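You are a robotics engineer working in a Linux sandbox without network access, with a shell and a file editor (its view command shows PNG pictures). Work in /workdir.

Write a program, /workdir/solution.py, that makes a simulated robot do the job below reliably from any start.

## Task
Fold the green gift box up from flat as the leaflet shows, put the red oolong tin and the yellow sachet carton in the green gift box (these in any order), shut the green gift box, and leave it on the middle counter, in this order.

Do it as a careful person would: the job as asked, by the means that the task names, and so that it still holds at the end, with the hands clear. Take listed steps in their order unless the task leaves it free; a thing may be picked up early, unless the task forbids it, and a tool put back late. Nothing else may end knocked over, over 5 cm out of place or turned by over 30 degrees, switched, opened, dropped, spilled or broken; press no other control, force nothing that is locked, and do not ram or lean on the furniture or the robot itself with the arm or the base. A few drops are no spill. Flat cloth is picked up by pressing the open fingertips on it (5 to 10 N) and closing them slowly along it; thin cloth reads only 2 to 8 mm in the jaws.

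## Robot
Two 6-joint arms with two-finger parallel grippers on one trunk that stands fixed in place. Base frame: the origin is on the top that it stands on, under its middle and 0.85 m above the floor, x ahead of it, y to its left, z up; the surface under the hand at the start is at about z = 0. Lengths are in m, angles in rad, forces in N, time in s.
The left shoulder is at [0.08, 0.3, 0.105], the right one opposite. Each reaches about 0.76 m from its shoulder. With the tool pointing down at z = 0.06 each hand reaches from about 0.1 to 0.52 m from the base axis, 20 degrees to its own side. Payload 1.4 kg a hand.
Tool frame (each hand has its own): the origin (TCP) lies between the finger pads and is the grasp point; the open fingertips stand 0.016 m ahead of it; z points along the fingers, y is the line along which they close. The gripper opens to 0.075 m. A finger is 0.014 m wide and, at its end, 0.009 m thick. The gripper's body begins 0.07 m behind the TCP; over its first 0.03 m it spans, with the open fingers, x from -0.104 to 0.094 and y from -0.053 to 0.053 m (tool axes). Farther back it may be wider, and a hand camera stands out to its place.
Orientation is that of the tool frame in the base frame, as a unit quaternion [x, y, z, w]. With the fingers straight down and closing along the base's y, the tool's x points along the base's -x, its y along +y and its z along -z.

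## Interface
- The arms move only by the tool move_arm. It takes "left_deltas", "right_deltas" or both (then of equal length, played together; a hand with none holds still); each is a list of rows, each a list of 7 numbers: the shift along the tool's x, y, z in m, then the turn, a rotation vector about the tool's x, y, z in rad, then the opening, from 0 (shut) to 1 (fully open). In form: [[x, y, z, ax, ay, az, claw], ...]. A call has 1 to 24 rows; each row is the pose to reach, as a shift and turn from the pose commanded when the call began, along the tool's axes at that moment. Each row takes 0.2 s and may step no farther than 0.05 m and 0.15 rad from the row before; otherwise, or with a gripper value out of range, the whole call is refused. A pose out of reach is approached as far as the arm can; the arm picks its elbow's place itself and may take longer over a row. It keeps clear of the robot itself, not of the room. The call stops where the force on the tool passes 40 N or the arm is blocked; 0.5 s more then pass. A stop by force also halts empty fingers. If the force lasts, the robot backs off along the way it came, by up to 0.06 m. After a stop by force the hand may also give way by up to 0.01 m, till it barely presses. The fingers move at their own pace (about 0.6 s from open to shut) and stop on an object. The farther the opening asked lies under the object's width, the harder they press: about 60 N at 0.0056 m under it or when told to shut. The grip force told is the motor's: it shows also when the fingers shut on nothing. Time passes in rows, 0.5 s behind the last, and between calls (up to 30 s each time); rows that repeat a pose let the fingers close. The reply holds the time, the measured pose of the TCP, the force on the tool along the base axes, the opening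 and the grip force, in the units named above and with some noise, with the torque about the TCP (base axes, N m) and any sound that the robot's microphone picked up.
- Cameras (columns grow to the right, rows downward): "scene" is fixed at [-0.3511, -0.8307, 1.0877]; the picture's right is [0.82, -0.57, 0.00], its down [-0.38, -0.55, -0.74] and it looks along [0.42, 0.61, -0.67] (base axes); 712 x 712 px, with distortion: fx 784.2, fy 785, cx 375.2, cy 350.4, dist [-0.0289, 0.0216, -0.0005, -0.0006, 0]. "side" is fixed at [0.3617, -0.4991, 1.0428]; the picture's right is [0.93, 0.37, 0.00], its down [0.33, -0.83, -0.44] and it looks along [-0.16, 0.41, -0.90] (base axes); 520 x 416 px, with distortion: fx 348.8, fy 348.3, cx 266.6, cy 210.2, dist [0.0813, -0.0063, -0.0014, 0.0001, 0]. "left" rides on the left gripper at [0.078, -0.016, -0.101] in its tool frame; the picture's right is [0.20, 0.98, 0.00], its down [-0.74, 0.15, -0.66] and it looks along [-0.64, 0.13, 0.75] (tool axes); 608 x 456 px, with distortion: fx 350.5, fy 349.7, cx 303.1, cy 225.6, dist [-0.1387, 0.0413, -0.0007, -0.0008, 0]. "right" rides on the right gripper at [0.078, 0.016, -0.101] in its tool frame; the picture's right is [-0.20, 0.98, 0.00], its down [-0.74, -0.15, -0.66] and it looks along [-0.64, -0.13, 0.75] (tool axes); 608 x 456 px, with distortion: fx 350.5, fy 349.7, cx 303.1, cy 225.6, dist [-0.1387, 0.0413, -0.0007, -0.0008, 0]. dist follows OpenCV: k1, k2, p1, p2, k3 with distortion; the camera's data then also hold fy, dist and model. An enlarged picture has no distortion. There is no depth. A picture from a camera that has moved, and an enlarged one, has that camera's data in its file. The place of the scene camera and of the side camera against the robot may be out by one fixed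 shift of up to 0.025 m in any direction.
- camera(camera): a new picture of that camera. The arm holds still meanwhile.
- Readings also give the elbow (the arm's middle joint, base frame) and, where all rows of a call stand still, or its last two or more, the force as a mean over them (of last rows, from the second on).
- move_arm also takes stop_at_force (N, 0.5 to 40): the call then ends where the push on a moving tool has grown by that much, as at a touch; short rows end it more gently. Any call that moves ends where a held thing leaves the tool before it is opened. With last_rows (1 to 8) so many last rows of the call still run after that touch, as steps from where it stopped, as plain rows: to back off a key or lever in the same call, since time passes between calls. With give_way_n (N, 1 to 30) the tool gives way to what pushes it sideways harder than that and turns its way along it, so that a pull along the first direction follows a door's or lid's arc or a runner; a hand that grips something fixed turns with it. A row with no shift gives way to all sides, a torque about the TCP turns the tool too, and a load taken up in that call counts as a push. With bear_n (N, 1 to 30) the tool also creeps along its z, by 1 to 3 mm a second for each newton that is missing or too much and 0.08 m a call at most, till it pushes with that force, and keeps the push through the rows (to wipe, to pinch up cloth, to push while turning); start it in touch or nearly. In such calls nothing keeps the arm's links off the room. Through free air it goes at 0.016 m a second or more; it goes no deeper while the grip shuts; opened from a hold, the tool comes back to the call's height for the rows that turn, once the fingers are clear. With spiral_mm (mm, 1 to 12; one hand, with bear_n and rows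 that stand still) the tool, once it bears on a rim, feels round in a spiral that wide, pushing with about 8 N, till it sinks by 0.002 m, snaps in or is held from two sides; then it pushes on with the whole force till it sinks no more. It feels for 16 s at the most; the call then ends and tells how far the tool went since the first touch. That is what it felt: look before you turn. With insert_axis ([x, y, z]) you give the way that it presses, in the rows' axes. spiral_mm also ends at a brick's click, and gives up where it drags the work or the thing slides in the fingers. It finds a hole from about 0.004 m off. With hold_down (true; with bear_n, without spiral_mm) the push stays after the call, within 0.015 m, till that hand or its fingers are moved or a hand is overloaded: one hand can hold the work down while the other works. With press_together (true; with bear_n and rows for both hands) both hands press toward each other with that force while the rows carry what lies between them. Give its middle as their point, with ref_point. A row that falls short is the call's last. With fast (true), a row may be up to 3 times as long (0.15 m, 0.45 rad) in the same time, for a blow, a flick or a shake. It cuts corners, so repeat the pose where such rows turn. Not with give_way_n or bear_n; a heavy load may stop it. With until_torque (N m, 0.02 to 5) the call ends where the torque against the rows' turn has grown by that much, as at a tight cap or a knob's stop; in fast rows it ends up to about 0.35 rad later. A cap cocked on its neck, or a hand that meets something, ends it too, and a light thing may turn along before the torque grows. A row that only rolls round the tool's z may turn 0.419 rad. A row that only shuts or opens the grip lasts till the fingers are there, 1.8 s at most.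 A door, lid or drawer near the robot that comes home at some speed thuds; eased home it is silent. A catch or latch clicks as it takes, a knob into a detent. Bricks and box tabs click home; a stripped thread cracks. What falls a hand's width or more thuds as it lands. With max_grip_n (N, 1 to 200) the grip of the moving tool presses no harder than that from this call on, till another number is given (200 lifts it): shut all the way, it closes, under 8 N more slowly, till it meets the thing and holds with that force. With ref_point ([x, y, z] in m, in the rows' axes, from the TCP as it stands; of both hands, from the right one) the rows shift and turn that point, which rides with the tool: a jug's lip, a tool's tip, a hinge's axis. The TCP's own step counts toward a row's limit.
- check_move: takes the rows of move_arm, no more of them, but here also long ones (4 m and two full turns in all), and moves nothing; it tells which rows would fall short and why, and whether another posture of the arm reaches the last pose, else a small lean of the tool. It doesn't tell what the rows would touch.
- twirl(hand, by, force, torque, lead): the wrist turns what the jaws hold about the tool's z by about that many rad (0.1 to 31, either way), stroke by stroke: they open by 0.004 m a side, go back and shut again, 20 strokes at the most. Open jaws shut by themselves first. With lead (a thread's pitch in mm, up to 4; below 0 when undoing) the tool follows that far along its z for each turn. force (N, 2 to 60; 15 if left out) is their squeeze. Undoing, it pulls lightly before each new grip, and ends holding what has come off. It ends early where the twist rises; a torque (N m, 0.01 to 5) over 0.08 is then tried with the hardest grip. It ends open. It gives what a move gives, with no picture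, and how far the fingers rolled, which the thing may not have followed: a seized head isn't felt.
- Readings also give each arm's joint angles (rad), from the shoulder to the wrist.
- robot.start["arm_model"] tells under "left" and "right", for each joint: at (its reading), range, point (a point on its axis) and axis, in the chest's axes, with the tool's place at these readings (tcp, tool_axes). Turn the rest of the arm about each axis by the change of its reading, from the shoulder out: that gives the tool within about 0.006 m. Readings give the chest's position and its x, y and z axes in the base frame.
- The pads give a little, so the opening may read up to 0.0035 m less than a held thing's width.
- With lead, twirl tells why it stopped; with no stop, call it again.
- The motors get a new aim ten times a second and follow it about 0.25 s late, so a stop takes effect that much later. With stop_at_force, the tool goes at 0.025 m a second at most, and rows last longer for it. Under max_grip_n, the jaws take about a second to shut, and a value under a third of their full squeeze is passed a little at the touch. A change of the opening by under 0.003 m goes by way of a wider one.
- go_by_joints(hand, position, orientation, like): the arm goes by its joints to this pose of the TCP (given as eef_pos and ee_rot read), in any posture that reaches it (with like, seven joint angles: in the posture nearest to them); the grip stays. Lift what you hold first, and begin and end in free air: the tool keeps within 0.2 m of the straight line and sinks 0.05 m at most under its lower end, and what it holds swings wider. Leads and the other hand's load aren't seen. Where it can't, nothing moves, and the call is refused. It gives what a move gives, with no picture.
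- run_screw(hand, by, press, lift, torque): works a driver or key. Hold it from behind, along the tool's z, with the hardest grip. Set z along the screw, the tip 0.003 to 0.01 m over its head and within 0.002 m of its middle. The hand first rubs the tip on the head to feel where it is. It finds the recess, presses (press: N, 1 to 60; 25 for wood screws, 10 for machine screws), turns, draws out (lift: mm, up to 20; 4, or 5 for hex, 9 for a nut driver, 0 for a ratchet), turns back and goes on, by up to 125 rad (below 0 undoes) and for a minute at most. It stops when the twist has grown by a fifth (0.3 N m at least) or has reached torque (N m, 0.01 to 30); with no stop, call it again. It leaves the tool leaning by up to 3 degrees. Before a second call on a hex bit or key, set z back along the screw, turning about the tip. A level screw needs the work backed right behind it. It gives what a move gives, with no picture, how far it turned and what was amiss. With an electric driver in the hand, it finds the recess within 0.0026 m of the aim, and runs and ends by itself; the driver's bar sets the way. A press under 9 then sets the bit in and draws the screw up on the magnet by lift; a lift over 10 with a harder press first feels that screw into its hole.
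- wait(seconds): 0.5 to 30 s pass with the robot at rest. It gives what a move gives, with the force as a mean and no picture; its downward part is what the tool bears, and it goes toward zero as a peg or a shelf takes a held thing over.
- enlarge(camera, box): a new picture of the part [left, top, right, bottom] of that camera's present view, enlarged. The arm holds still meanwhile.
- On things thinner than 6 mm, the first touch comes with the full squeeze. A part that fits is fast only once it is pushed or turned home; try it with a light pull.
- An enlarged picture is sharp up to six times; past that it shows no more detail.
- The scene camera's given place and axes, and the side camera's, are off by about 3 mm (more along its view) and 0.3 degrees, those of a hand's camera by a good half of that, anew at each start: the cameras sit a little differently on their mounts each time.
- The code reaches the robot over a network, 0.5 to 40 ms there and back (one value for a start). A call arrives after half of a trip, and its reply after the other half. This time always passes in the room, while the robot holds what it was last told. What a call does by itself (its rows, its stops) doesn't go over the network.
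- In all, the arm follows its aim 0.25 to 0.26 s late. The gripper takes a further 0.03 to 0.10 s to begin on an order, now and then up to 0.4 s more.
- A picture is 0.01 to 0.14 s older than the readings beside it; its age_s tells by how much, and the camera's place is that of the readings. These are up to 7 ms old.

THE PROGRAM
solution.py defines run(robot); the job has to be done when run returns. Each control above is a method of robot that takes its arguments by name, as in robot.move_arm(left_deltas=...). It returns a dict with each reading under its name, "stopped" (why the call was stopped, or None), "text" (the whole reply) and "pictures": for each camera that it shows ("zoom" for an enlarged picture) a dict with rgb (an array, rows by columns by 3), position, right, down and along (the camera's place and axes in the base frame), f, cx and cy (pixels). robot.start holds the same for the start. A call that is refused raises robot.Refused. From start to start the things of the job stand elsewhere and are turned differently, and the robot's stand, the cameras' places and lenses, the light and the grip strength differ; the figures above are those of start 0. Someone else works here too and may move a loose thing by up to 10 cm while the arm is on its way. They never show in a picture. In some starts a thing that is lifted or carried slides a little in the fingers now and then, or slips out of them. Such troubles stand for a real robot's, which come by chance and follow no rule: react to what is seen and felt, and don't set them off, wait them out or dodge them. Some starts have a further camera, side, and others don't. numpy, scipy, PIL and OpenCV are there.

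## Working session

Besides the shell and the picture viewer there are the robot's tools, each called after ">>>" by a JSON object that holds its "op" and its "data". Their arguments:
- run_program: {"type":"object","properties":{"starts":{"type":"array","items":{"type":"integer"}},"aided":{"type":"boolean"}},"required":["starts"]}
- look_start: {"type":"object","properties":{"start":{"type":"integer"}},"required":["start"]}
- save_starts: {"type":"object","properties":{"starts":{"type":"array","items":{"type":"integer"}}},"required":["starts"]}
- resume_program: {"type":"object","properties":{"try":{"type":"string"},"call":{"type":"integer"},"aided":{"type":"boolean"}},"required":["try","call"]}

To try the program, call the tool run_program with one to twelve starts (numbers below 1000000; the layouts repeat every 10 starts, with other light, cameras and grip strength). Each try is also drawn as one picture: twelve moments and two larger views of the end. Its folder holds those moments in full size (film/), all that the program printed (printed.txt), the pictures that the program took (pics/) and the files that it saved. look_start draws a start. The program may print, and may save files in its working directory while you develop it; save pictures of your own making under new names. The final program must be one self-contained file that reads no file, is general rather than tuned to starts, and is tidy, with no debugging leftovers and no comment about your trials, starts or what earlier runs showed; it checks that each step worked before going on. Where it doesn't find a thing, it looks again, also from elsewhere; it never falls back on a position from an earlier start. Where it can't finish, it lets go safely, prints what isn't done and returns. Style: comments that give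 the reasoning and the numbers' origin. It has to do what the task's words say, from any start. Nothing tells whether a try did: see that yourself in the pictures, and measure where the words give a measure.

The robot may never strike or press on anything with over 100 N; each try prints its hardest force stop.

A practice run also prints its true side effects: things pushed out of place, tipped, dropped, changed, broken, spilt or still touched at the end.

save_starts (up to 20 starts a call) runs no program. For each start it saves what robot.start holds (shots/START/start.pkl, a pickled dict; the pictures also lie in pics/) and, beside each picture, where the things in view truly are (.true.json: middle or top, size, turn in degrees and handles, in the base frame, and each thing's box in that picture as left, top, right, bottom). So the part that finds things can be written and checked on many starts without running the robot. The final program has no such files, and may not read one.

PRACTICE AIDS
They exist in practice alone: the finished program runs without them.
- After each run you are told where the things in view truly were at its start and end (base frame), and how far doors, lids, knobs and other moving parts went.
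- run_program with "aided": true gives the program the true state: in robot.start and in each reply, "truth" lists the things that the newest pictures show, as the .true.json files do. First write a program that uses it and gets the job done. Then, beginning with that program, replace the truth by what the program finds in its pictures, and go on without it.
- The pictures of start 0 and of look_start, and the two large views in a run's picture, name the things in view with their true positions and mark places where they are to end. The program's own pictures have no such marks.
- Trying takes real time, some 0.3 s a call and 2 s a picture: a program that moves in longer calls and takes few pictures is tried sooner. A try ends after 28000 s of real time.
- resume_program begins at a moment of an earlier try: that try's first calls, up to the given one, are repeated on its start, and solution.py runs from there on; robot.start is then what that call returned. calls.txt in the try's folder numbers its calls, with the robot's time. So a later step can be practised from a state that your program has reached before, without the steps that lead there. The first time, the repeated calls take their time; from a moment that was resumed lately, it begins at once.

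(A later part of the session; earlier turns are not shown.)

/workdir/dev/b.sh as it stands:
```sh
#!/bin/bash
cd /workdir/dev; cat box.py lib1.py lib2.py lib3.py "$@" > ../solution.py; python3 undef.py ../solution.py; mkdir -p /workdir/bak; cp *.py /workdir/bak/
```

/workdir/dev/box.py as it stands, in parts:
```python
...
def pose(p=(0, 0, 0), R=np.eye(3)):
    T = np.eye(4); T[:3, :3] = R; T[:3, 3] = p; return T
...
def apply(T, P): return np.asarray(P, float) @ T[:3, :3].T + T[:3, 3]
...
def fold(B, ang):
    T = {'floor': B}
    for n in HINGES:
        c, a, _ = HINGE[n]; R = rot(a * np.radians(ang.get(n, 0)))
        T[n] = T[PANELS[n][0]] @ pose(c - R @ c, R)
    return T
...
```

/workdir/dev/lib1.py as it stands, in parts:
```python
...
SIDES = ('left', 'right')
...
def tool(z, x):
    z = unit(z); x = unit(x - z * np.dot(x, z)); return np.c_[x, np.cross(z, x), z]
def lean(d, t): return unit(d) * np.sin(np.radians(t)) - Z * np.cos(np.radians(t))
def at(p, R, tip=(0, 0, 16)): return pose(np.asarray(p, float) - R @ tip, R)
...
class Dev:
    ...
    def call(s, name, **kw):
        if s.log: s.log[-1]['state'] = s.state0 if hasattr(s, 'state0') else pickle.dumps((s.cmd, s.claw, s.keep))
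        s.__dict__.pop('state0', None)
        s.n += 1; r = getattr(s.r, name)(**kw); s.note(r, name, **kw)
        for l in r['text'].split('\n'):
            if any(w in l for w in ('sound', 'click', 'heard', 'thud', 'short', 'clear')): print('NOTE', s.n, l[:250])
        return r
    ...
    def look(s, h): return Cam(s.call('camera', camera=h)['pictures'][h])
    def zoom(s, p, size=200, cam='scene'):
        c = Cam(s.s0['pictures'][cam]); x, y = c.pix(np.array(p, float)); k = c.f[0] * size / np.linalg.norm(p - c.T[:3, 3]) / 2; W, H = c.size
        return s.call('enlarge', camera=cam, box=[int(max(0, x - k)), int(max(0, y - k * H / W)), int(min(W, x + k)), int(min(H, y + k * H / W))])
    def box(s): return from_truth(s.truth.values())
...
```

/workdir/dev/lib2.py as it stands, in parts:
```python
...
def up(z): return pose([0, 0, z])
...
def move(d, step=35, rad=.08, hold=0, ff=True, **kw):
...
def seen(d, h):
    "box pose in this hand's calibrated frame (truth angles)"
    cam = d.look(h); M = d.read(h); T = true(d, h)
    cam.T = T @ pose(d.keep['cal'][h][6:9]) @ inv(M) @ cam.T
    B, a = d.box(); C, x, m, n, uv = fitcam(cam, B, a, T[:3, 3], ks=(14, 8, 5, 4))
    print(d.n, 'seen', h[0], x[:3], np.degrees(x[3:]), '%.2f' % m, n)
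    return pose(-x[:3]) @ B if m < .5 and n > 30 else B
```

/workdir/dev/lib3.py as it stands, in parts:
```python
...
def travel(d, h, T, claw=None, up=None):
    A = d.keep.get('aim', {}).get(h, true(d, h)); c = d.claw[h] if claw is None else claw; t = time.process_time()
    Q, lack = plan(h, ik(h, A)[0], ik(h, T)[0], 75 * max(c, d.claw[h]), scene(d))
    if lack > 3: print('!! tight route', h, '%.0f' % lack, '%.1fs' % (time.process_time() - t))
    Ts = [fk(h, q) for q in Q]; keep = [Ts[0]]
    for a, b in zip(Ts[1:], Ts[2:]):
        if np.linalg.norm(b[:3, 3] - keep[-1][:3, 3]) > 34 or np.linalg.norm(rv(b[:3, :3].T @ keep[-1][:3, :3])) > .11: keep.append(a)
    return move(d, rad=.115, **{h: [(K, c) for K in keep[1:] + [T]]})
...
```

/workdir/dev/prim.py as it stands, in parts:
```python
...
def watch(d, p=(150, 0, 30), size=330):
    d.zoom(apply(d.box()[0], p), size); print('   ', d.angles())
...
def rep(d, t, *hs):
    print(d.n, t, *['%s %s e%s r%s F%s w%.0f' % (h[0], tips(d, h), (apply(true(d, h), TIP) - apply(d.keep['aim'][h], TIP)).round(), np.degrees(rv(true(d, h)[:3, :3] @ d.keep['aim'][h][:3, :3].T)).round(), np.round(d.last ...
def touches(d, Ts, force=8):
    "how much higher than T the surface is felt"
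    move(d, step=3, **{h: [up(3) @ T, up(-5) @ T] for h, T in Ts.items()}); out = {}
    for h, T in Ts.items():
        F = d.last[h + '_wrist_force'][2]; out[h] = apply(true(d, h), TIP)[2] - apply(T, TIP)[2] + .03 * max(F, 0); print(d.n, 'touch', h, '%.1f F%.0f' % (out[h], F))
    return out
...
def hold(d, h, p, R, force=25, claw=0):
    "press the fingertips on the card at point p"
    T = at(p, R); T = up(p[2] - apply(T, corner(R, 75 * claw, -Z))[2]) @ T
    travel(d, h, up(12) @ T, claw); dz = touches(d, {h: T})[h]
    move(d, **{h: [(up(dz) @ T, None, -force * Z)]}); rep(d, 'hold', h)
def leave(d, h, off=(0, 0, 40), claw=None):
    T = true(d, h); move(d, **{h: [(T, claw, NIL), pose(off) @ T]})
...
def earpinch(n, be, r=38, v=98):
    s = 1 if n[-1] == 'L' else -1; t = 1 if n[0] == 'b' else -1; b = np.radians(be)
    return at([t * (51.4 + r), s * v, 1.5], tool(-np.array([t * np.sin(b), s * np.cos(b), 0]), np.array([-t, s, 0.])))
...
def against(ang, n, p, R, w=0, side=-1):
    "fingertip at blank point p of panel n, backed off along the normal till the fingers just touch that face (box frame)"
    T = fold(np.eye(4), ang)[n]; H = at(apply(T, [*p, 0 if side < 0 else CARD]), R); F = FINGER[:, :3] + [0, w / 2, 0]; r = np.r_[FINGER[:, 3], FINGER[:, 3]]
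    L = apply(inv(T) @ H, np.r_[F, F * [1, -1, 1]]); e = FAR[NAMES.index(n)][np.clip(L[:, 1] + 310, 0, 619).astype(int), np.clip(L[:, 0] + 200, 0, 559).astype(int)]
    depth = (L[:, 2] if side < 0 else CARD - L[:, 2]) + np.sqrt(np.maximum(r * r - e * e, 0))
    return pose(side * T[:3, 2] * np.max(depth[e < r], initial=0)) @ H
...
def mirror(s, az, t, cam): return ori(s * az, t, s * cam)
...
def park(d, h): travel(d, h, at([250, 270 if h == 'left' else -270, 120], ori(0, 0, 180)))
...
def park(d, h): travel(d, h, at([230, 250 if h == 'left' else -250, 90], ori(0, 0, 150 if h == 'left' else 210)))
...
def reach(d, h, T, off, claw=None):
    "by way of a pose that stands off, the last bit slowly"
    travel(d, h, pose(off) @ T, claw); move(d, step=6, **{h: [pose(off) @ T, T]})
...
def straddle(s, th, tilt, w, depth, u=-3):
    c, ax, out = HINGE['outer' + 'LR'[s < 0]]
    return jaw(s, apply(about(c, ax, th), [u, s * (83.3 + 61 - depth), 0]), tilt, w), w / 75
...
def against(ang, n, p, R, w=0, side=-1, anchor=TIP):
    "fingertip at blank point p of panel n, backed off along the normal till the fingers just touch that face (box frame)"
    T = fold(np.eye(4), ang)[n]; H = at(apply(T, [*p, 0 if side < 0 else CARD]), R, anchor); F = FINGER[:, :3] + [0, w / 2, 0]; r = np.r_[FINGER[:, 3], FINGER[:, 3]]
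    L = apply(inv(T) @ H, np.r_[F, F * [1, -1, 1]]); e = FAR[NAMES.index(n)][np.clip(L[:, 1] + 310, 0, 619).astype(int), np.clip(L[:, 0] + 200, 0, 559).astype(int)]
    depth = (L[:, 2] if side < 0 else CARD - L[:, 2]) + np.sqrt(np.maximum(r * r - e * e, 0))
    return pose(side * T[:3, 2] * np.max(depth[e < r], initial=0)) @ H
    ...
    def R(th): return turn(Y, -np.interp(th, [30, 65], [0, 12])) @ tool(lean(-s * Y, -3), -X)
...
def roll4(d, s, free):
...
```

>>> {"op": "resume_program", "data": {"try": "059_start9", "call": 188, "aided": true}}

```text
start 9: the program ran to its end; ended at 403 s after 30 calls; force stops 0; side effects: none; picture: runs/061_start9/film.png
truly, at the start (base frame, m): green gift box middle [0.133, 0.069, 0.002], turned -102.0 degrees; red oolong tin middle [0.289, 0.321, 0.009], turned 114.0 degrees; green gift box inside top [0.137, 0.068, 0.003], turned -102.0 degrees; yellow sachet carton middle [0.372, -0.156, 0.009], turned 23.0 degrees; middle counter top [0.23, 0.02, 0.0], turned -90.0 degrees; gift box leaflet middle [0.504, 0.117, 0.133], turned -90.0 degrees; green gift box left lid wing middle [0.311, 0.128, 0.002], turned to 0.0 degrees (shut 90.0, open 0.0); green gift box left back ear middle [0.233, 0.153, 0.002], turned to 0.0 degrees (shut 90.0, open 0.0); green gift box left inner wall middle [0.17, 0.246, 0.002], turned to -0.0 degrees (shut 90.0, open 0.0); green gift box left wall top middle [0.163, 0.213, 0.002], turned to -0.0 degrees (shut 90.0, open 0.0); green gift box left outer wall middle [0.156, 0.18, 0.002], turned to -0.0 degrees (shut 90.0, open 0.0); green gift box right lid wing middle [0.273, -0.057, 0.002], turned to 0.0 degrees (shut 90.0, open 0.0); green gift box tuck flap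 middle [0.367, 0.02, 0.002], turned to -0.0 degrees (shut 90.0, open 0.0); green gift box lid middle [0.292, 0.035, 0.002], turned to -0.0 degrees (shut 90.0, open 0.0); green gift box back wall middle [0.213, 0.052, 0.002], turned to -0.0 degrees (shut 90.0, open 0.0); green gift box right back ear middle [0.191, -0.048, 0.002], turned to 0.0 degrees (shut 90.0, open 0.0)
truly, at the end (base frame, m): green gift box middle [0.239, -0.035, 0.002], turned -90.0 degrees; red oolong tin middle [0.299, 0.338, 0.009], turned 126.0 degrees; green gift box inside top [0.243, -0.035, 0.003], turned -90.0 degrees; yellow sachet carton middle [0.372, -0.156, 0.009], turned 23.0 degrees; middle counter top [0.23, 0.02, 0.0], turned -90.0 degrees; green gift box left inner wall middle [0.239, 0.057, 0.064], turned to 62.7 degrees (shut 90.0, open 0.0); green gift box left wall top middle [0.239, 0.086, 0.052], turned to 49.5 degrees (shut 90.0, open 0.0); green gift box left front ear middle [0.203, 0.051, 0.035], turned to 76.8 degrees (shut 90.0, open 0.0); green gift box left outer wall middle [0.239, 0.068, 0.025], turned to 51.3 degrees (shut 90.0, open 0.0); green gift box left back ear middle [0.276, 0.049, 0.035], turned to 80.2 degrees (shut 90.0, open 0.0); green gift box left lid wing middle [0.316, 0.06, 0.11], turned to 0.2 degrees (shut 90.0, open 0.0); green gift box right inner wall middle [0.238, -0.215, 0.002], turned to 0.8 degrees (shut 90.0, open 0.0); green gift box front wall middle [0.181, -0.034, 0.031], turned to 77.7 degrees (shut 90.0, open 0.0); green gift box lid middle [0.315, -0.034, 0.11], turned to -0.3 degrees (shut 90.0, open 0.0); green gift box back wall middle [0.297, -0.035, 0.032], turned to 77.0 degrees (shut 90.0, open 0.0); green gift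 box right wall top middle [0.238, -0.182, 0.002], turned to 0.9 degrees (shut 90.0, open 0.0)
truly, parts that move: green gift box left lid wing turns from 90 (shut) to 0 (open) degrees: 0 at the start, 0 to 0.2 on the way, 0.2 at the end; green gift box left back ear turns from 90 (shut) to 0 (open) degrees: 0 at the start, 0 to 106.5 on the way, 80.2 at the end; green gift box left inner wall turns from 90 (shut) to 0 (open) degrees: -0 at the start, -0 to 124.3 on the way, 62.7 at the end; green gift box left wall top turns from 90 (shut) to 0 (open) degrees: -0 at the start, -0 to 72.3 on the way, 49.5 at the end; green gift box left outer wall turns from 90 (shut) to 0 (open) degrees: -0 at the start, -0 to 91.6 on the way, 51.3 at the end; green gift box right lid wing turns from 90 (shut) to 0 (open) degrees: 0 at the start, -5.3 to 0 on the way, -5.3 at the end; green gift box tuck flap turns from 90 (shut) to 0 (open) degrees: -0 at the start, -0 to 49.5 on the way, 49.5 at the end; green gift box lid turns from 90 (shut) to 0 (open) degrees: -0 at the start, -0.3 to -0 on the way, -0.3 at the end
191 under l [ -6.4 165.3  48.2] e[-1. -1.  1.] r[ 0. -1. -0.] F[-0.  2.  3.] w44 [241. -38.   2.] -1 t0 | back=72 bearL=80 fearL=76 fearR=-11 front=77 innerL=12 outerL=29 topL=53 tuck=50 wingR=-5
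193 over l [ -6.9 113.1  61.9] e[-4. -1. -2.] r[-0.  0. -1.] F[ 2. -0.  1.] w44 [241. -38.   2.] -1 t0 | innerL=22 outerL=52 topL=69
195 over l [-4.6 75.6 53.6] e[-3.  3. -3.] r[ 1.  0. -1.] F[-3.  5.  2.] w42 [241. -38.   2.] -1 t0 | bearL=106 fearL=87 front=76 innerL=28 outerL=83 topL=72
197 w38 l [-3.4 69.8 57.8] e[-0.  1. -1.] r[ 1. -1. -0.] F[ 0.  5. -3.] w38 [241. -38.   2.] -1 t0 | back=75 bearL=100 fearL=99 outerL=92 topL=63
199 w36 l [-2.5 68.5 46.2] e[1. 1. 2.] r[ 1. -1. -0.] F[1. 4. 3.] w36 [241. -38.   2.] -1 t0 | fearL=100 innerL=53 topL=67
203 roll g1 l [-1.7 73.1 38.8] e[ 2. -6.  4.] r[-1. -1.  0.] F[-1.  2.  2.] w30 [242. -47.   2.] -1 t0 | bearL=91 fearL=91 innerL=78 outerL=89 topL=64
205 roll g3 l [ 0.3 76.  33.1] e[ 3. -6.  5.] r[-1. -1.  0.] F[-2.  4.  2.] w22 [241. -46.   2.] -1 t0 | bearL=89 fearL=89 innerL=101 topL=58
207 roll g33 l [-0.  81.7 31.7] e[ 5. -5.  5.] r[-2. -1.  0.] F[-1.  1.  7.] w10 [243. -47.   2.] -1 t1 | innerL=124 outerL=90 topL=51
STOP 208 stopped in row 4 (left hand): the held thing left the tool; the commanded pose is now the measured one
210 roll g27 l [-2.7 80.2 23. ] e[-2.  2. -2.] r[0. 0. 0.] F[-2.  5.  1.] w10 [240. -36.   2.] 0 t0 | back=76 front=77
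212 roll g20 l [-1.4 82.5 23. ] e[-1.  0. -2.] r[-1.  0.  0.] F[-2. -4.  4.] w9 [240. -37.   2.] 0 t0 | innerL=122 topL=56
213 loose l [-3.5 75.3 23.5] e[-4.  1. -1.] r[ 0.  1. -0.] F[ 1.  4. -1.] w22 [239. -32.   2.] 0 t0 | innerL=111 topL=52
214 open l [-2.1 75.2 23.8] e[-3.  1. -1.] r[ 1.  1. -0.] F[ 1. -2.  2.] w60 [238. -32.   2.] 0 t0 | innerL=87 outerL=88 topL=58
217 away l [-2.1 82.4 85.4] e[-3.  5.  1.] r[1. 1. 0.] F[-0. -1. -3.] w60 [239. -35.   2.] 0 t0 | bearL=80 fearL=77 innerL=63 outerL=51 topL=50
    [239. -35.   2.] 0 t0 |
```

```bash
cd /workdir/dev
cat e19.py e23.py; cat lib3.py | sed -n 1,88p
```

```text
FROM = ('037_start9', 62)
RF = lambda th: turn(X, -np.interp(th, [45, 90, 120], [0, 25, 30])) @ tool(lean(X, np.interp(th, [45, 90, 144], [-3, 0, 15])), Y)
def job(d):
    B = d.box()[0]; h = 'left'; move(d, right=[pose([0, -90, 20]) @ d.keep['aim']['right']])
    move(d, step=12, left=[flat_pose(213, 40, -28) @ inv(B) @ d.keep['aim'][h]]); watch(d, (100, 0, 80), 420); rep(d, 'drag', h)
    A = d.keep['aim'][h]; move(d, left=[(A, .4), (A, .4), A @ pose([0, 0, -45])]); watch(d, (100, 0, 80), 420); B = d.box()[0]
    travel(d, 'left', B @ at([-125, 45, 40], ori(0, 0, 90)), 0)
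    hold(d, 'right', apply(B, [8, -35, 3]), B[:3, :3] @ ori(140, 28, 260), force=28)
    lift(d, 'left', 'front', 38, RF, (20, 45), N=8)
    lift(d, 'left', 'front', 38, RF, (45, 90, 144), N=6, wait=6); watch(d, (0, 0, 50), 380)
    leave(d, 'right', (0, 0, 10)); travel(d, 'left', at([250, 280, 120], ori(0, 0, 180)))
    h = 'right'; B, a = d.box(); G = earpinch('bearR', 42)
    def P(th, B=B): return fold(B, dict(back=th))['back'] @ G
    t0 = a['back']; travel(d, h, P(t0) @ pose([0, 0, -45]), .4); move(d, step=10, right=[P(t0)]); rep(d, 'open', h)
    move(d, hold=4, right=[(P(t0), 0)]); d.look(h); rep(d, 'shut', h)
    to = flat_pose(280, 60, -10)
    def Q(th): return P(th, mix(B, to, np.clip((th - 70) / 50, 0, 1)))
    sweep(d, h, Q, (t0, 70, 100, 125, 145), lambda t: -3 * Z); d.call('wait', seconds=6)
    to2 = flat_pose(240, 30, 0)
    move(d, step=12, right=[P(t, to) for t in np.linspace(145, 87, 7)] + [(P(87, to2), None, NIL)]); watch(d, (0, 0, 70), 400)
    A = d.keep['aim'][h]; move(d, right=[(A, .35), (A, .35), A @ pose([0, 0, -50])]); watch(d, (0, 0, 70), 400)
FROM = ('044_start9', 127)
def job(d):
    wallhold(d, 'right', flat_pose(242, -35, 0), 2); letgo(d, 'right'); floorhold(d, 'right')
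    ear(d, 'bearL'); ear(d, 'fearL'); crease(d, 1)
    roll(d, 1, lambda: (leave(d, 'right', (0, -10, 15)), park(d, 'right')))
def spin(k, a):
    R = np.zeros((len(a), 3, 3)); i, j = (k + 1) % 3, (k + 2) % 3
    R[:, k, k] = 1; R[:, i, i] = R[:, j, j] = np.cos(a); R[:, j, i] = np.sin(a); R[:, i, j] = -np.sin(a); return R
def _hand():
    finger = [(x, r, 16 - b, r + 1) for b, r, back, n in ((4, 4, 3, 2), (13, 4, 8, 2), (24, 4.5, 19, 3), (37, 7, 30, 3), (52, 9, 45, 4), (68, 11, 77, 5)) for x in np.linspace(-back, 7 - r, n)]
    body = [(x, y, -79, 15) for x in np.linspace(-90, -4, 5) for y in (-35, -12, 12, 35)]
    body += [(-44, 0, z, 34) for z in (-112, -140)] + [(80, 0, -114, 30), (15, 0, -115, 16), (42, 0, -115, 16)]
    return np.array(finger, float), np.array(body, float)
FINGER, PALM = _hand()
RADII = np.r_[FINGER[:, 3], FINGER[:, 3], PALM[:, 3], 35, 44, 62, [38] * 10, [48] * 2]
NHAND = 2 * len(FINGER) + len(PALM)
def balls(h, Q, w):
    "centres of the balls that stand for arm and hand, for each row of joint angles; w is the opening"
    Q = np.atleast_2d(Q); A = spin(2, Q[:, 0]); link = lambda a: A @ spin(1, a)
    S = FOOT[h] + A[:, :, 0] * 20; E = S + link(Q[:, 1])[:, :, 2] * L1; W = E + link(Q[:, 1] + Q[:, 2] - BEND)[:, :, 2] * L2
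    B = link(Q[:, 1:4].sum(1)); P5 = W + B[:, :, 2] * L4; R = B @ spin(0, Q[:, 4]) @ spin(2, Q[:, 5])
    F = FINGER[:, :3] + [0, w / 2, 0]; H = np.r_[F, F * [1, -1, 1], PALM[:, :3]] + [OFF, 0, L5]
    arm = [P5, P5 - 62 * B[:, :, 0], W + link(Q[:, 1] + Q[:, 2]) @ [14, 0, 4]] + [W + f * (E - W) for f in (.2, .4, .6, .8, 1)] + [E + f * (S - E) for f in (.2, .4, .6, .8, 1)] + [0 * S + FOOT[h] - z * Z for z in (35, 70)]
    return np.concatenate([P5[:, None] + H @ R.transpose(0, 2, 1), np.stack(arm, 1)], 1)
FAR = np.array([cv2.distanceTransform(np.pad((RASTER[::4, ::4] != i).astype(np.uint8), 80, constant_values=1), cv2.DIST_L2, 5) for i in range(len(NAMES))])
def apart(P, Q, rp, rq):
    return (np.sqrt(np.maximum((P * P).sum(-1)[..., None] + (Q * Q).sum(-1)[..., None, :] - 2 * P @ np.swapaxes(Q, -1, -2), 0)) - rq).min(-1) - rp
PAD = np.r_[[7] * 2 * len(FINGER), [0] * 20, 9, 9, 15, 0, 0, 0, 0, -7]
def rod(P, a, b):
    u = b - a; t = np.clip(((P - a) * u).sum(-1) / (u * u).sum(-1), 0, 1); return np.linalg.norm(P - a - t[..., None] * u, axis=-1)
def room(h, Q, w, world):
    "gap from each ball to each obstacle, by name"
    P = balls(h, Q, w)[:, :NHAND + 8]; r = RADII[:NHAND + 8]; out = {}
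    for i, n in enumerate(NAMES):
        L = apply(inv(world['box'][n]), P)
        side = FAR[i][np.clip(L[..., 1] + 310, 0, 619).astype(int), np.clip(L[..., 0] + 200, 0, 559).astype(int)]
        out[n] = np.hypot(side, np.maximum(abs(L[..., 2] - CARD / 2) - CARD / 2, 0)) - r
    for n, (T, half) in world['items'].items(): out[n] = np.linalg.norm(np.maximum(abs(apply(inv(T), P)) - half, 0), axis=-1) - r
    out['counter'] = P[..., 2] - r
    out['leaflet'] = (world['leaflet'] + .45 * P[..., 2] - P[..., 0]) * .91 - r - 5
    A = balls(h, Q, 75); P75 = A[:, :NHAND + 3]; F = FOOT[h]
    out['body'] = np.min([rod(P75, F - 100 * Z, F - 31 * Z) - 62, rod(P75, A[:, NHAND + 12, None], A[:, NHAND + 7, None]) - 45, rod(P75, 26 * Z, 27 * Z) - 50,
                          rod(P75, np.array([16, 0, 60]), np.array([-116, 0, 400])) - 19, np.linalg.norm(P75 - [-17, F[1], -2], axis=-1) - 138], 0) - r[:NHAND + 3] - PAD
    for k, (q, width) in world['arms'].items():
        if k != h: out['other arm'] = apart(P, balls(k, q, width), r, RADII) - 8
    return out
def least(gaps): return np.min([g.min(1) for g in gaps.values()], 0)
def plan(h, q0, q1, w, world, want=14):
    "joint path with room all along: straight if that will do, else bent at two points found by random search"
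    f = np.linspace(0, 1, 31); reach = np.array([300, 350, 300, 240, 170, 80.])
    def paths(V):
        K = np.concatenate([np.zeros((len(V), 1, 6)), V, np.zeros((len(V), 1, 6))], 1)
        bend = np.array([np.interp(f, [0, .2, .5, .8, 1], e) for e in np.eye(5)])
        return q0 + f[:, None] * (q1 - q0) + np.einsum('kf,nkj->nfj', bend, K)
    ends = np.minimum(least(room(h, [q0, q1], w, world)), want)
    def cost(V):
        Q = paths(V); gap = least(room(h, Q.reshape(-1, 6), w, world)).reshape(len(V), -1)
        step = np.linalg.norm(np.diff(Q, axis=1) * reach, axis=2); s = np.c_[np.zeros(len(V)), np.cumsum(step, 1)]
        need = np.minimum(want, np.minimum(ends[0] + .12 * s, ends[1] + .12 * (s[:, -1:] - s)))
        lack = np.maximum(need - gap, 0) + 300 * np.maximum(np.maximum(LO + .05 - Q, Q - HI + .05), 0).sum(2)
        return s[:, -1] + (lack[:, 1:] * (step + 10)).sum(1) * 2, lack.max(1)
    rng = np.random.default_rng(0); V = np.zeros((1, 3, 6)); c, lack = cost(V); spread = np.ones((3, 6)) * 70 / reach
    for it in range(30):
        if lack[0] < 1 and (it == 0 or it > 4): break
        U = V[0] + (rng.normal(size=(24, 3, 6)) * .6 + rng.normal(size=(24, 1, 6)) * .8) * spread * rng.choice([.15, .4, 1], (24, 1, 1))
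        U = np.r_[V[:1], U, V[:1] * .85]; c, lack = cost(U); o = np.argsort(c); V, lack = U[o], lack[o]
    return paths(V[:1])[0], lack[0]
def scene(d, B=None, ang=None):
    b, a = d.box(); items = {}
    for n in ('red oolong tin', 'yellow sachet carton'):
        t = d.truth[n]; items[n] = (pose(np.array(t['centre']) * 1e3, rz(np.radians(t['yaw']))), np.array(t['size']) * 500)
    return dict(box=fold(b if B is None else B, a if ang is None else ang), items=items, leaflet=d.keep.get('leaflet', 400), arms={k: (ik(k, d.keep.get('aim', {}).get(k, d.read(k)))[0], 75 * d.claw[k]) for k in SIDES})
def travel(d, h, T, claw=None, up=None):
    A = d.keep.get('aim', {}).get(h, true(d, h)); c = d.claw[h] if claw is None else claw; t = time.process_time()
    Q, lack = plan(h, ik(h, A)[0], ik(h, T)[0], 75 * max(c, d.claw[h]), scene(d))
    if lack > 3: print('!! tight route', h, '%.0f' % lack, '%.1fs' % (time.process_time() - t))
    Ts = [fk(h, q) for q in Q]; keep = [Ts[0]]
    for a, b in zip(Ts[1:], Ts[2:]):
        if np.linalg.norm(b[:3, 3] - keep[-1][:3, 3]) > 34 or np.linalg.norm(rv(b[:3, :3].T @ keep[-1][:3, :3])) > .11: keep.append(a)
    return move(d, rad=.115, **{h: [(K, c) for K in keep[1:] + [T]]})
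def tell(h, T, w, world, skip=(), near=12):
    q, m = ik(h, T); g = room(h, q, w, world); tips = np.r_[FINGER[:, 2], FINGER[:, 2]] > -near - 1
    o = {n: (np.r_[v[0, :len(tips)][~tips], v[0, len(tips):]] if n in skip or n == 'counter' else v[0]).min() for n, v in g.items()}; o['ik'] = m * 150
    return o, 'q%s ' % np.degrees(q).round().astype(int) + ' '.join('%s:%.0f' % x for x in sorted(o.items(), key=lambda x: x[1])[:4] if x[1] < 30)
def best(d, h, B, pts, states, skip, oris=None, n=3):
    k = 'left' if h == 'right' else 'right'; out = []; Ws = []
    for a, T, w in states: W = scene(d, B, a); W['arms'][k] = (ik(k, T)[0], w); Ws.append(W)
    for p in pts:
        for o in oris or [(az, t, (az + 180 + c) % 360) for az in range(0, 360, 20) for t in (15, 28, 40) for c in (-90, -60, -30, 0, 30, 60, 90)]:
            H = at(apply(B, p), B[:3, :3] @ ori(*o))
            if ik(h, H)[1] < .15: continue
            out.append((*min((round(float(v), 1), m) for W in Ws for m, v in tell(h, H, 0, W, skip, 25)[0].items()), p, o))
    for x in sorted(out, reverse=True)[:n]: print(x)
```

```bash
cd /workdir/dev; cat >> prim.py <<'E'
def upright(d, h, th=92):
    B, a = d.box(); s = 1 if h == 'left' else -1
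    def P(t): return B @ against({**a, 'front': t}, 'front', (-51.4 - 45, s * 45), mirror(s, 0, 8, 90))
    reach(d, h, pose([-6, 0, 0]) @ P(a['front']), [-5, 0, 25], 0); move(d, step=4, hold=3, **{h: [P(a['front']), (P(th), None, 2 * X)]}); d.look(h); rep(d, 'pushed', h)
    move(d, step=5, **{h: [(P(78), None, NIL), pose([-5, 0, 30]) @ P(78)]}); d.look(h); rep(d, 'front', h)
def earhold(d, h, th=90):
    B, a = d.box(); G = earpinch('bear' + 'LR'[h == 'right'], 42)
    def P(t): return fold(B, dict(back=t))['back'] @ G
    t0 = a['back']; travel(d, h, P(t0) @ pose([0, 0, -45]), .4); move(d, step=10, **{h: [P(t0)]}); move(d, hold=4, **{h: [(P(t0), 0)]})
    move(d, step=4, hold=1, **{h: [(P(th), None, -4 * Z)]}); watch(d, (0, 0, 50), 300); rep(d, 'earhold', h)
E
cat > e30.py <<'E'
FROM = ('059_start9', 188)
def job(d):
    upright(d, 'left')
    roll4(d, 1, lambda: (leave(d, 'right', (0, -10, 60)), earhold(d, 'right')))
E
./b.sh prim.py e30.py
```

```text
built
```

>>> {"op": "resume_program", "data": {"try": "059_start9", "call": 188, "aided": true}}

```text
start 9: the program ran to its end; ended at 363 s after 2 calls; force stops 0; side effects: gift box is still touched; picture: runs/062_start9/film.png
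truly, at the start (base frame, m): green gift box middle [0.133, 0.069, 0.002], turned -102.0 degrees; red oolong tin middle [0.289, 0.321, 0.009], turned 114.0 degrees; green gift box inside top [0.137, 0.068, 0.003], turned -102.0 degrees; yellow sachet carton middle [0.372, -0.156, 0.009], turned 23.0 degrees; middle counter top [0.23, 0.02, 0.0], turned -90.0 degrees; gift box leaflet middle [0.504, 0.117, 0.133], turned -90.0 degrees; green gift box left lid wing middle [0.311, 0.128, 0.002], turned to 0.0 degrees (shut 90.0, open 0.0); green gift box left back ear middle [0.233, 0.153, 0.002], turned to 0.0 degrees (shut 90.0, open 0.0); green gift box left inner wall middle [0.17, 0.246, 0.002], turned to -0.0 degrees (shut 90.0, open 0.0); green gift box left wall top middle [0.163, 0.213, 0.002], turned to -0.0 degrees (shut 90.0, open 0.0); green gift box left outer wall middle [0.156, 0.18, 0.002], turned to -0.0 degrees (shut 90.0, open 0.0); green gift box right lid wing middle [0.273, -0.057, 0.002], turned to 0.0 degrees (shut 90.0, open 0.0); green gift box tuck flap middle [0.367, 0.02, 0.002], turned to -0.0 degrees (shut 90.0, open 0.0); green gift box lid middle [0.292, 0.035, 0.002], turned to -0.0 degrees (shut 90.0, open 0.0); green gift box back wall middle [0.213, 0.052, 0.002], turned to -0.0 degrees (shut 90.0, open 0.0); green gift box right back ear middle [0.191, -0.048, 0.002], turned to 0.0 degrees (shut 90.0, open 0.0)
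truly, at the end (base frame, m): green gift box middle [0.241, -0.038, 0.002], turned -91.0 degrees; red oolong tin middle [0.299, 0.338, 0.009], turned 126.0 degrees; green gift box inside top [0.245, -0.038, 0.003], turned -91.0 degrees; yellow sachet carton middle [0.372, -0.156, 0.009], turned 23.0 degrees; middle counter top [0.23, 0.02, 0.0], turned -90.0 degrees; green gift box right outer wall middle [0.239, -0.152, 0.002], turned to 0.0 degrees (shut 90.0, open 0.0); green gift box right front ear middle [0.177, -0.139, 0.029], turned to -10.7 degrees (shut 90.0, open 0.0); green gift box right back ear middle [0.299, -0.142, 0.029], turned to 0.0 degrees (shut 90.0, open 0.0); green gift box left front ear middle [0.206, 0.048, 0.035], turned to 75.9 degrees (shut 90.0, open 0.0); green gift box front wall middle [0.183, -0.037, 0.031], turned to 77.1 degrees (shut 90.0, open 0.0); green gift box back wall middle [0.302, -0.039, 0.031], turned to 72.1 degrees (shut 90.0, open 0.0); green gift box left inner wall middle [0.244, 0.097, 0.068], turned to 12.5 degrees (shut 90.0, open 0.0); green gift box left outer wall middle [0.243, 0.072, 0.017], turned to 29.4 degrees (shut 90.0, open 0.0); green gift box right inner wall middle [0.237, -0.219, 0.002], turned to 0.6 degrees (shut 90.0, open 0.0); green gift box left wall top middle [0.244, 0.099, 0.035], turned to 52.8 degrees (shut 90.0, open 0.0); green gift box right lid wing middle [0.327, -0.134, 0.106], turned to -5.3 degrees (shut 90.0, open 0.0)
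truly, parts that move: green gift box left lid wing turns from 90 (shut) to 0 (open) degrees: 0 at the start, 0 to 0.2 on the way, 0.2 at the end; green gift box left back ear turns from 90 (shut) to 0 (open) degrees: 0 at the start, 0 to 80.1 on the way, 80.1 at the end; green gift box left inner wall turns from 90 (shut) to 0 (open) degrees: -0 at the start, -0 to 12.5 on the way, 12.5 at the end; green gift box left wall top turns from 90 (shut) to 0 (open) degrees: -0 at the start, -0 to 52.8 on the way, 52.8 at the end; green gift box left outer wall turns from 90 (shut) to 0 (open) degrees: -0 at the start, -0 to 29.4 on the way, 29.4 at the end; green gift box right lid wing turns from 90 (shut) to 0 (open) degrees: 0 at the start, -5.3 to 0 on the way, -5.3 at the end; green gift box tuck flap turns from 90 (shut) to 0 (open) degrees: -0 at the start, -0 to -0 on the way, -0 at the end; green gift box lid turns from 90 (shut) to 0 (open) degrees: -0 at the start, -0 to -0 on the way, -0 at the end
NOTE 190 left hand out of reach, approached as far as the arm can: row 2 (row 2: the arm would meet the other arm; short by 0.012 m and 0.035 rad)
FAILED Short() [('run', 467), ('job', 738), ('upright', 729), ('reach', 553), ('move', 294), ('go', 223)]
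```

```bash
cd /workdir/dev; sed -i "s/(-51.4 - 45, s \* 45), mirror(s, 0, 8, 90))/(-51.4 - 42, s * 60), mirror(s, 305, 35, 225))/" prim.py; ./b.sh prim.py e30.py
```

```text
built
```

>>> {"op": "resume_program", "data": {"try": "059_start9", "call": 188, "aided": true}}

```text
start 9: the program ran to its end; ended at 421 s after 39 calls; force stops 1, the hardest at 42 N; side effects: gift box lid is still touched; gift box flap is still touched; gift box right dust is still touched; gift box left inner is still touched; picture: runs/063_start9/film.png
truly, at the start (base frame, m): green gift box middle [0.133, 0.069, 0.002], turned -102.0 degrees; red oolong tin middle [0.289, 0.321, 0.009], turned 114.0 degrees; green gift box inside top [0.137, 0.068, 0.003], turned -102.0 degrees; yellow sachet carton middle [0.372, -0.156, 0.009], turned 23.0 degrees; middle counter top [0.23, 0.02, 0.0], turned -90.0 degrees; gift box leaflet middle [0.504, 0.117, 0.133], turned -90.0 degrees; green gift box left lid wing middle [0.311, 0.128, 0.002], turned to 0.0 degrees (shut 90.0, open 0.0); green gift box left back ear middle [0.233, 0.153, 0.002], turned to 0.0 degrees (shut 90.0, open 0.0); green gift box left inner wall middle [0.17, 0.246, 0.002], turned to -0.0 degrees (shut 90.0, open 0.0); green gift box left wall top middle [0.163, 0.213, 0.002], turned to -0.0 degrees (shut 90.0, open 0.0); green gift box left outer wall middle [0.156, 0.18, 0.002], turned to -0.0 degrees (shut 90.0, open 0.0); green gift box right lid wing middle [0.273, -0.057, 0.002], turned to 0.0 degrees (shut 90.0, open 0.0); green gift box tuck flap middle [0.367, 0.02, 0.002], turned to -0.0 degrees (shut 90.0, open 0.0); green gift box lid middle [0.292, 0.035, 0.002],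 turned to -0.0 degrees (shut 90.0, open 0.0); green gift box back wall middle [0.213, 0.052, 0.002], turned to -0.0 degrees (shut 90.0, open 0.0); green gift box right back ear middle [0.191, -0.048, 0.002], turned to 0.0 degrees (shut 90.0, open 0.0)
truly, at the end (base frame, m): green gift box middle [0.256, -0.043, 0.002], turned -94.0 degrees; red oolong tin middle [0.299, 0.338, 0.009], turned 126.0 degrees; green gift box inside top [0.26, -0.043, 0.003], turned -94.0 degrees; yellow sachet carton middle [0.372, -0.156, 0.009], turned 23.0 degrees; middle counter top [0.23, 0.02, 0.0], turned -90.0 degrees; green gift box right lid wing middle [0.313, -0.141, 0.109], turned to -0.1 degrees (shut 90.0, open 0.0); green gift box left inner wall middle [0.265, 0.086, 0.057], turned to 5.8 degrees (shut 90.0, open 0.0); green gift box left front ear middle [0.225, 0.044, 0.035], turned to 77.0 degrees (shut 90.0, open 0.0); green gift box right back ear middle [0.31, -0.149, 0.029], turned to 0.0 degrees (shut 90.0, open 0.0); green gift box lid middle [0.319, -0.047, 0.109], turned to 27.2 degrees (shut 90.0, open 0.0); green gift box left lid wing middle [0.325, 0.047, 0.109], turned to 0.2 degrees (shut 90.0, open 0.0); green gift box left back ear middle [0.301, 0.038, 0.036], turned to 80.1 degrees (shut 90.0, open 0.0); green gift box left wall top middle [0.265, 0.097, 0.026], turned to 84.4 degrees (shut 90.0, open 0.0); green gift box left outer wall middle [0.264, 0.069, 0.012], turned to 19.9 degrees (shut 90.0, open 0.0); green gift box back wall middle [0.317, -0.047, 0.031], turned to 71.8 degrees (shut 90.0, open 0.0); green gift box tuck flap middle [0.303, -0.046, 0.183], turned to 10.1 degrees (shut 90.0, open 0.0)
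truly, parts that move: green gift box left lid wing turns from 90 (shut) to 0 (open) degrees: 0 at the start, 0 to 0.2 on the way, 0.2 at the end; green gift box left back ear turns from 90 (shut) to 0 (open) degrees: 0 at the start, 0 to 115 on the way, 80.1 at the end; green gift box left inner wall turns from 90 (shut) to 0 (open) degrees: -0 at the start, -26.5 to 26 on the way, 5.8 at the end; green gift box left wall top turns from 90 (shut) to 0 (open) degrees: -0 at the start, -0 to 144.8 on the way, 84.4 at the end; green gift box left outer wall turns from 90 (shut) to 0 (open) degrees: -0 at the start, -0 to 44.6 on the way, 19.9 at the end; green gift box right lid wing turns from 90 (shut) to 0 (open) degrees: 0 at the start, -5.3 to 1.6 on the way, -0.1 at the end; green gift box tuck flap turns from 90 (shut) to 0 (open) degrees: -0 at the start, -0 to 49.6 on the way, 10.1 at the end; green gift box lid turns from 90 (shut) to 0 (open) degrees: -0 at the start, -0.9 to 27.2 on the way, 27.2 at the end
.  5. -4.] r[1. 1. 1.] F[-5.  4. -2.] w0 [245. -39.   2.] -4 t0 | back=72 bearL=80 fearL=76 fearR=-11 front=91 innerL=24 topL=67 tuck=50 wingR=-5
194 front l [-92.9  57.7  67.9] e[-1.  2. -1.] r[ 0.  0. -0.] F[ 2.  0. -4.] w0 [245. -39.   2.] -4 t0 | front=85 innerL=17 outerL=14
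196 under l [ -6.1 170.1  31.9] e[-1. -1. -0.] r[ 0. -0. -0.] F[-0.  2.  3.] w44 [245. -39.   2.] -4 t0 | topL=59
198 over l [ -6.5 113.3  61.8] e[-4. -0. -2.] r[-0.  0. -1.] F[3. 0. 2.] w44 [245. -39.   2.] -4 t0 | fearL=78 front=82 innerL=24 outerL=44 topL=73
STOP 199 stopped in row 7 (left hand): the force on the tool passed its limit at 42 N (the readings are from after the stop); the commanded
200 over l [ -3.8 113.7  47.1] e[0. 0. 0.] r[0. 0. 0.] F[-2.  5.  7.] w47 [245. -42.   2.] -5 t0 | bearL=86 fearL=82 innerL=3 outerL=26 topL=118
202 w38 l [  0.5 102.4  51. ] e[ 8. 30. -8.] r[ 8. -3.  2.] F[-6. 23. 23.] w39 [245. -42.   2.] -5 t0 | bearL=115 fearL=130 front=84 innerL=-26 outerL=38 topL=145
204 w36 l [-7.  77.8 40.1] e[-1.  7. -5.] r[ 2. -1. -1.] F[ 0.  6. -1.] w36 [246. -42.   2.] -5 t0 | back=69 bearL=96 fearL=97 front=75 innerL=18 outerL=13 topL=134
    [255. -46.   2.] -1 t0 | back=75 bearL=90 fearL=90 innerL=21 lid=24 outerL=11 topL=130 tuck=45 wingR=2
211 earhold r [ 62.3 -53.1  91.9] e[28. 45. 52.] r[ 13. -12.   5.] F[ 2. -5.  8.] w2 [255. -46.   2.] -1 t0 | 
213 roll g0 l [-13.   79.1  33.7] e[-2.  4. -1.] r[ 1. -1. -1.] F[ 0.  5. -0.] w30 [255. -45.   2.] -2 t0 | outerL=8 topL=134
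215 roll g0 l [-13.7  82.4  28.4] e[-2.  3. -0.] r[ 1. -1. -1.] F[ 0.  5. -1.] w22 [256. -45.   2.] -2 t0 | fearL=91 innerL=24 outerL=5 topL=136
217 roll g4 l [-11.1  87.6  25.7] e[ 1.  4. -1.] r[ 1. -1. -0.] F[-2. -4.  7.] w15 [256. -45.   2.] -2 t0 | outerL=0 topL=138
219 roll g12 l [-11.7  84.8  26.4] e[ 1. -0.  2.] r[-1. -1. -0.] F[-2. -5.  9.] w11 [256. -44.   2.] -3 t0 | back=74 innerL=20 lid=26 topL=142
221 roll g25 l [-11.3  83.3  26.1] e[ 3. -3.  2.] r[-1. -1. -1.] F[-5. -6. 11.] w7 [256. -43.   2.] -4 t0 | back=72 wingR=-0
222 loose l [-17.7  86.5  24.8] e[-3.  3.  0.] r[ 1. -0. -1.] F[-0.  3. -0.] w23 [256. -43.   2.] -4 t0 | innerL=22 topL=140
223 open l [-17.9  86.3  24.3] e[-3.  3. -0.] r[ 1. -0. -1.] F[-1.  5. -1.] w60 [256. -43.   2.] -4 t0 | bearL=82 fearL=82 innerL=19 lid=27 topL=132
226 away l [-16.2  92.9  85.8] e[-1. 10.  1.] r[ 1. -0. -0.] F[-0. -0. -3.] w60 [256. -43.   2.] -4 t0 | bearL=80 fearL=77 innerL=6 outerL=20 topL=84 tuck=10
    [256. -43.   2.] -4 t0 |
```

```bash
cd /workdir/dev
cat >> prim.py <<'E'
def lift1(d, s, path, Ns, along=-20):
    "friction lift of a side flap's end through (outer, top) angles"
    k = 'LR'[s < 0]; h = SIDES[s < 0]; B, a = d.box(); O = s * B[:3, 1]; R = tool(lean(-s * Y, -3), -X); dz = 0
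    def P(x, o=0, z=0):
        p = apply(fold(np.eye(4), {'outer' + k: x[0], 'top' + k: x[1]})['inner' + k], [along, s * 209.5, 0])
        return up(dz + z) @ B @ at(p + [0, s * o, 0], R, [0, -8 * s * np.sign(R[1, 1]), 16])
    travel(d, h, P((0, 0), 8, 18), 0); B = seen(d, h); dz = touches(d, {h: P((0, 0), 5, .4)})[h] + .4
    move(d, step=3, **{h: [(P((0, 0), 5), None, NIL), P((0, 0)), (P((0, 0)), None, -Ns[0] * O)]}); rep(d, 'pre', h)
    move(d, step=1, **{h: [P((0, 0), 0, 2)]}); d.zoom(apply(B, [0, s * 140, 20]), 260)
    for x, N in zip(path, Ns):
        move(d, step=3, **{h: [(P(x), None, -N * O)]}); rep(d, x, h)
    d.call('wait', seconds=4); x = np.array(path[-1])
    move(d, step=8, **{h: [(P(x * .75), None, -O), (P(x * .5, 2), None, NIL), P(x * .4, 10), P(x * .4, 12, 30)]}); d.call('wait', seconds=1); rep(d, 'rest', h)
E
cat > e31.py <<'E'
FROM = ('059_start9', 188)
def job(d):
    leave(d, 'right', (0, -10, 30)); park(d, 'right'); B = d.box()[0]
    hold(d, 'left', apply(B, [-8, -108, 3]), B[:3, :3] @ mirror(-1, 75, 30, 270), force=22)
    lift1(d, -1, [(0, t) for t in (8, 16, 24, 32, 40, 50)], [7, 6, 5, 5, 4, 4])
E
./b.sh prim.py e31.py
```

```text
built
```

>>> {"op": "resume_program", "data": {"try": "059_start9", "call": 188, "aided": true}}

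```text
start 9: the program ran to its end; ended at 374 s after 5 calls; force stops 0; side effects: none; picture: runs/064_start9/film.png
truly, at the start (base frame, m): green gift box middle [0.133, 0.069, 0.002], turned -102.0 degrees; red oolong tin middle [0.289, 0.321, 0.009], turned 114.0 degrees; green gift box inside top [0.137, 0.068, 0.003], turned -102.0 degrees; yellow sachet carton middle [0.372, -0.156, 0.009], turned 23.0 degrees; middle counter top [0.23, 0.02, 0.0], turned -90.0 degrees; gift box leaflet middle [0.504, 0.117, 0.133], turned -90.0 degrees; green gift box left lid wing middle [0.311, 0.128, 0.002], turned to 0.0 degrees (shut 90.0, open 0.0); green gift box left back ear middle [0.233, 0.153, 0.002], turned to 0.0 degrees (shut 90.0, open 0.0); green gift box left inner wall middle [0.17, 0.246, 0.002], turned to -0.0 degrees (shut 90.0, open 0.0); green gift box left wall top middle [0.163, 0.213, 0.002], turned to -0.0 degrees (shut 90.0, open 0.0); green gift box left outer wall middle [0.156, 0.18, 0.002], turned to -0.0 degrees (shut 90.0, open 0.0); green gift box right lid wing middle [0.273, -0.057, 0.002], turned to 0.0 degrees (shut 90.0, open 0.0); green gift box tuck flap middle [0.367, 0.02, 0.002], turned to -0.0 degrees (shut 90.0, open 0.0); green gift box lid middle [0.292, 0.035, 0.002], turned to -0.0 degrees (shut 90.0, open 0.0); green gift box back wall middle [0.213, 0.052, 0.002], turned to -0.0 degrees (shut 90.0, open 0.0); green gift box right back ear middle [0.191, -0.048, 0.002], turned to 0.0 degrees (shut 90.0, open 0.0)
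truly, at the end (base frame, m): green gift box middle [0.241, -0.038, 0.002], turned -91.0 degrees; red oolong tin middle [0.299, 0.338, 0.009], turned 126.0 degrees; green gift box inside top [0.245, -0.038, 0.003], turned -91.0 degrees; yellow sachet carton middle [0.372, -0.156, 0.009], turned 23.0 degrees; middle counter top [0.23, 0.02, 0.0], turned -90.0 degrees; green gift box right outer wall middle [0.239, -0.152, 0.002], turned to -1.1 degrees (shut 90.0, open 0.0); green gift box right wall top middle [0.238, -0.186, 0.002], turned to 0.7 degrees (shut 90.0, open 0.0); green gift box right front ear middle [0.177, -0.139, 0.03], turned to -10.7 degrees (shut 90.0, open 0.0); green gift box right back ear middle [0.299, -0.142, 0.03], turned to 0.0 degrees (shut 90.0, open 0.0); green gift box right inner wall middle [0.237, -0.219, 0.002], turned to 0.6 degrees (shut 90.0, open 0.0); green gift box front wall middle [0.183, -0.037, 0.031], turned to 77.1 degrees (shut 90.0, open 0.0); green gift box right lid wing middle [0.327, -0.134, 0.107], turned to -5.3 degrees (shut 90.0, open 0.0); green gift box back wall middle [0.302, -0.04, 0.031], turned to 72.1 degrees (shut 90.0, open 0.0); green gift box lid middle [0.327, -0.04, 0.107], turned to -0.3 degrees (shut 90.0, open 0.0); green gift box left front ear middle [0.206, 0.048, 0.035], turned to 75.9 degrees (shut 90.0, open 0.0); green gift box left back ear middle [0.282, 0.045, 0.036], turned to 80.1 degrees (shut 90.0, open 0.0)
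truly, parts that move: green gift box left lid wing turns from 90 (shut) to 0 (open) degrees: 0 at the start, 0 to 0.2 on the way, 0.2 at the end; green gift box left back ear turns from 90 (shut) to 0 (open) degrees: 0 at the start, 0 to 80.1 on the way, 80.1 at the end; green gift box left inner wall turns from 90 (shut) to 0 (open) degrees: -0 at the start, -0 to 12.5 on the way, 12.5 at the end; green gift box left wall top turns from 90 (shut) to 0 (open) degrees: -0 at the start, -0 to 52.8 on the way, 52.8 at the end; green gift box left outer wall turns from 90 (shut) to 0 (open) degrees: -0 at the start, -0 to 29.4 on the way, 29.2 at the end; green gift box right lid wing turns from 90 (shut) to 0 (open) degrees: 0 at the start, -5.3 to 0 on the way, -5.3 at the end; green gift box tuck flap turns from 90 (shut) to 0 (open) degrees: -0 at the start, -0 to 49.6 on the way, 49.6 at the end; green gift box lid turns from 90 (shut) to 0 (open) degrees: -0 at the start, -0.3 to -0 on the way, -0.3 at the end
NOTE 193 left hand out of reach, approached as far as the arm can: row 5 (row 5: the arm would meet the other arm; short by 0.004 m and 0.0 rad)
FAILED Short() [('run', 467), ('job', 752), ('hold', 435), ('touches', 421), ('move', 294), ('go', 223)]
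```

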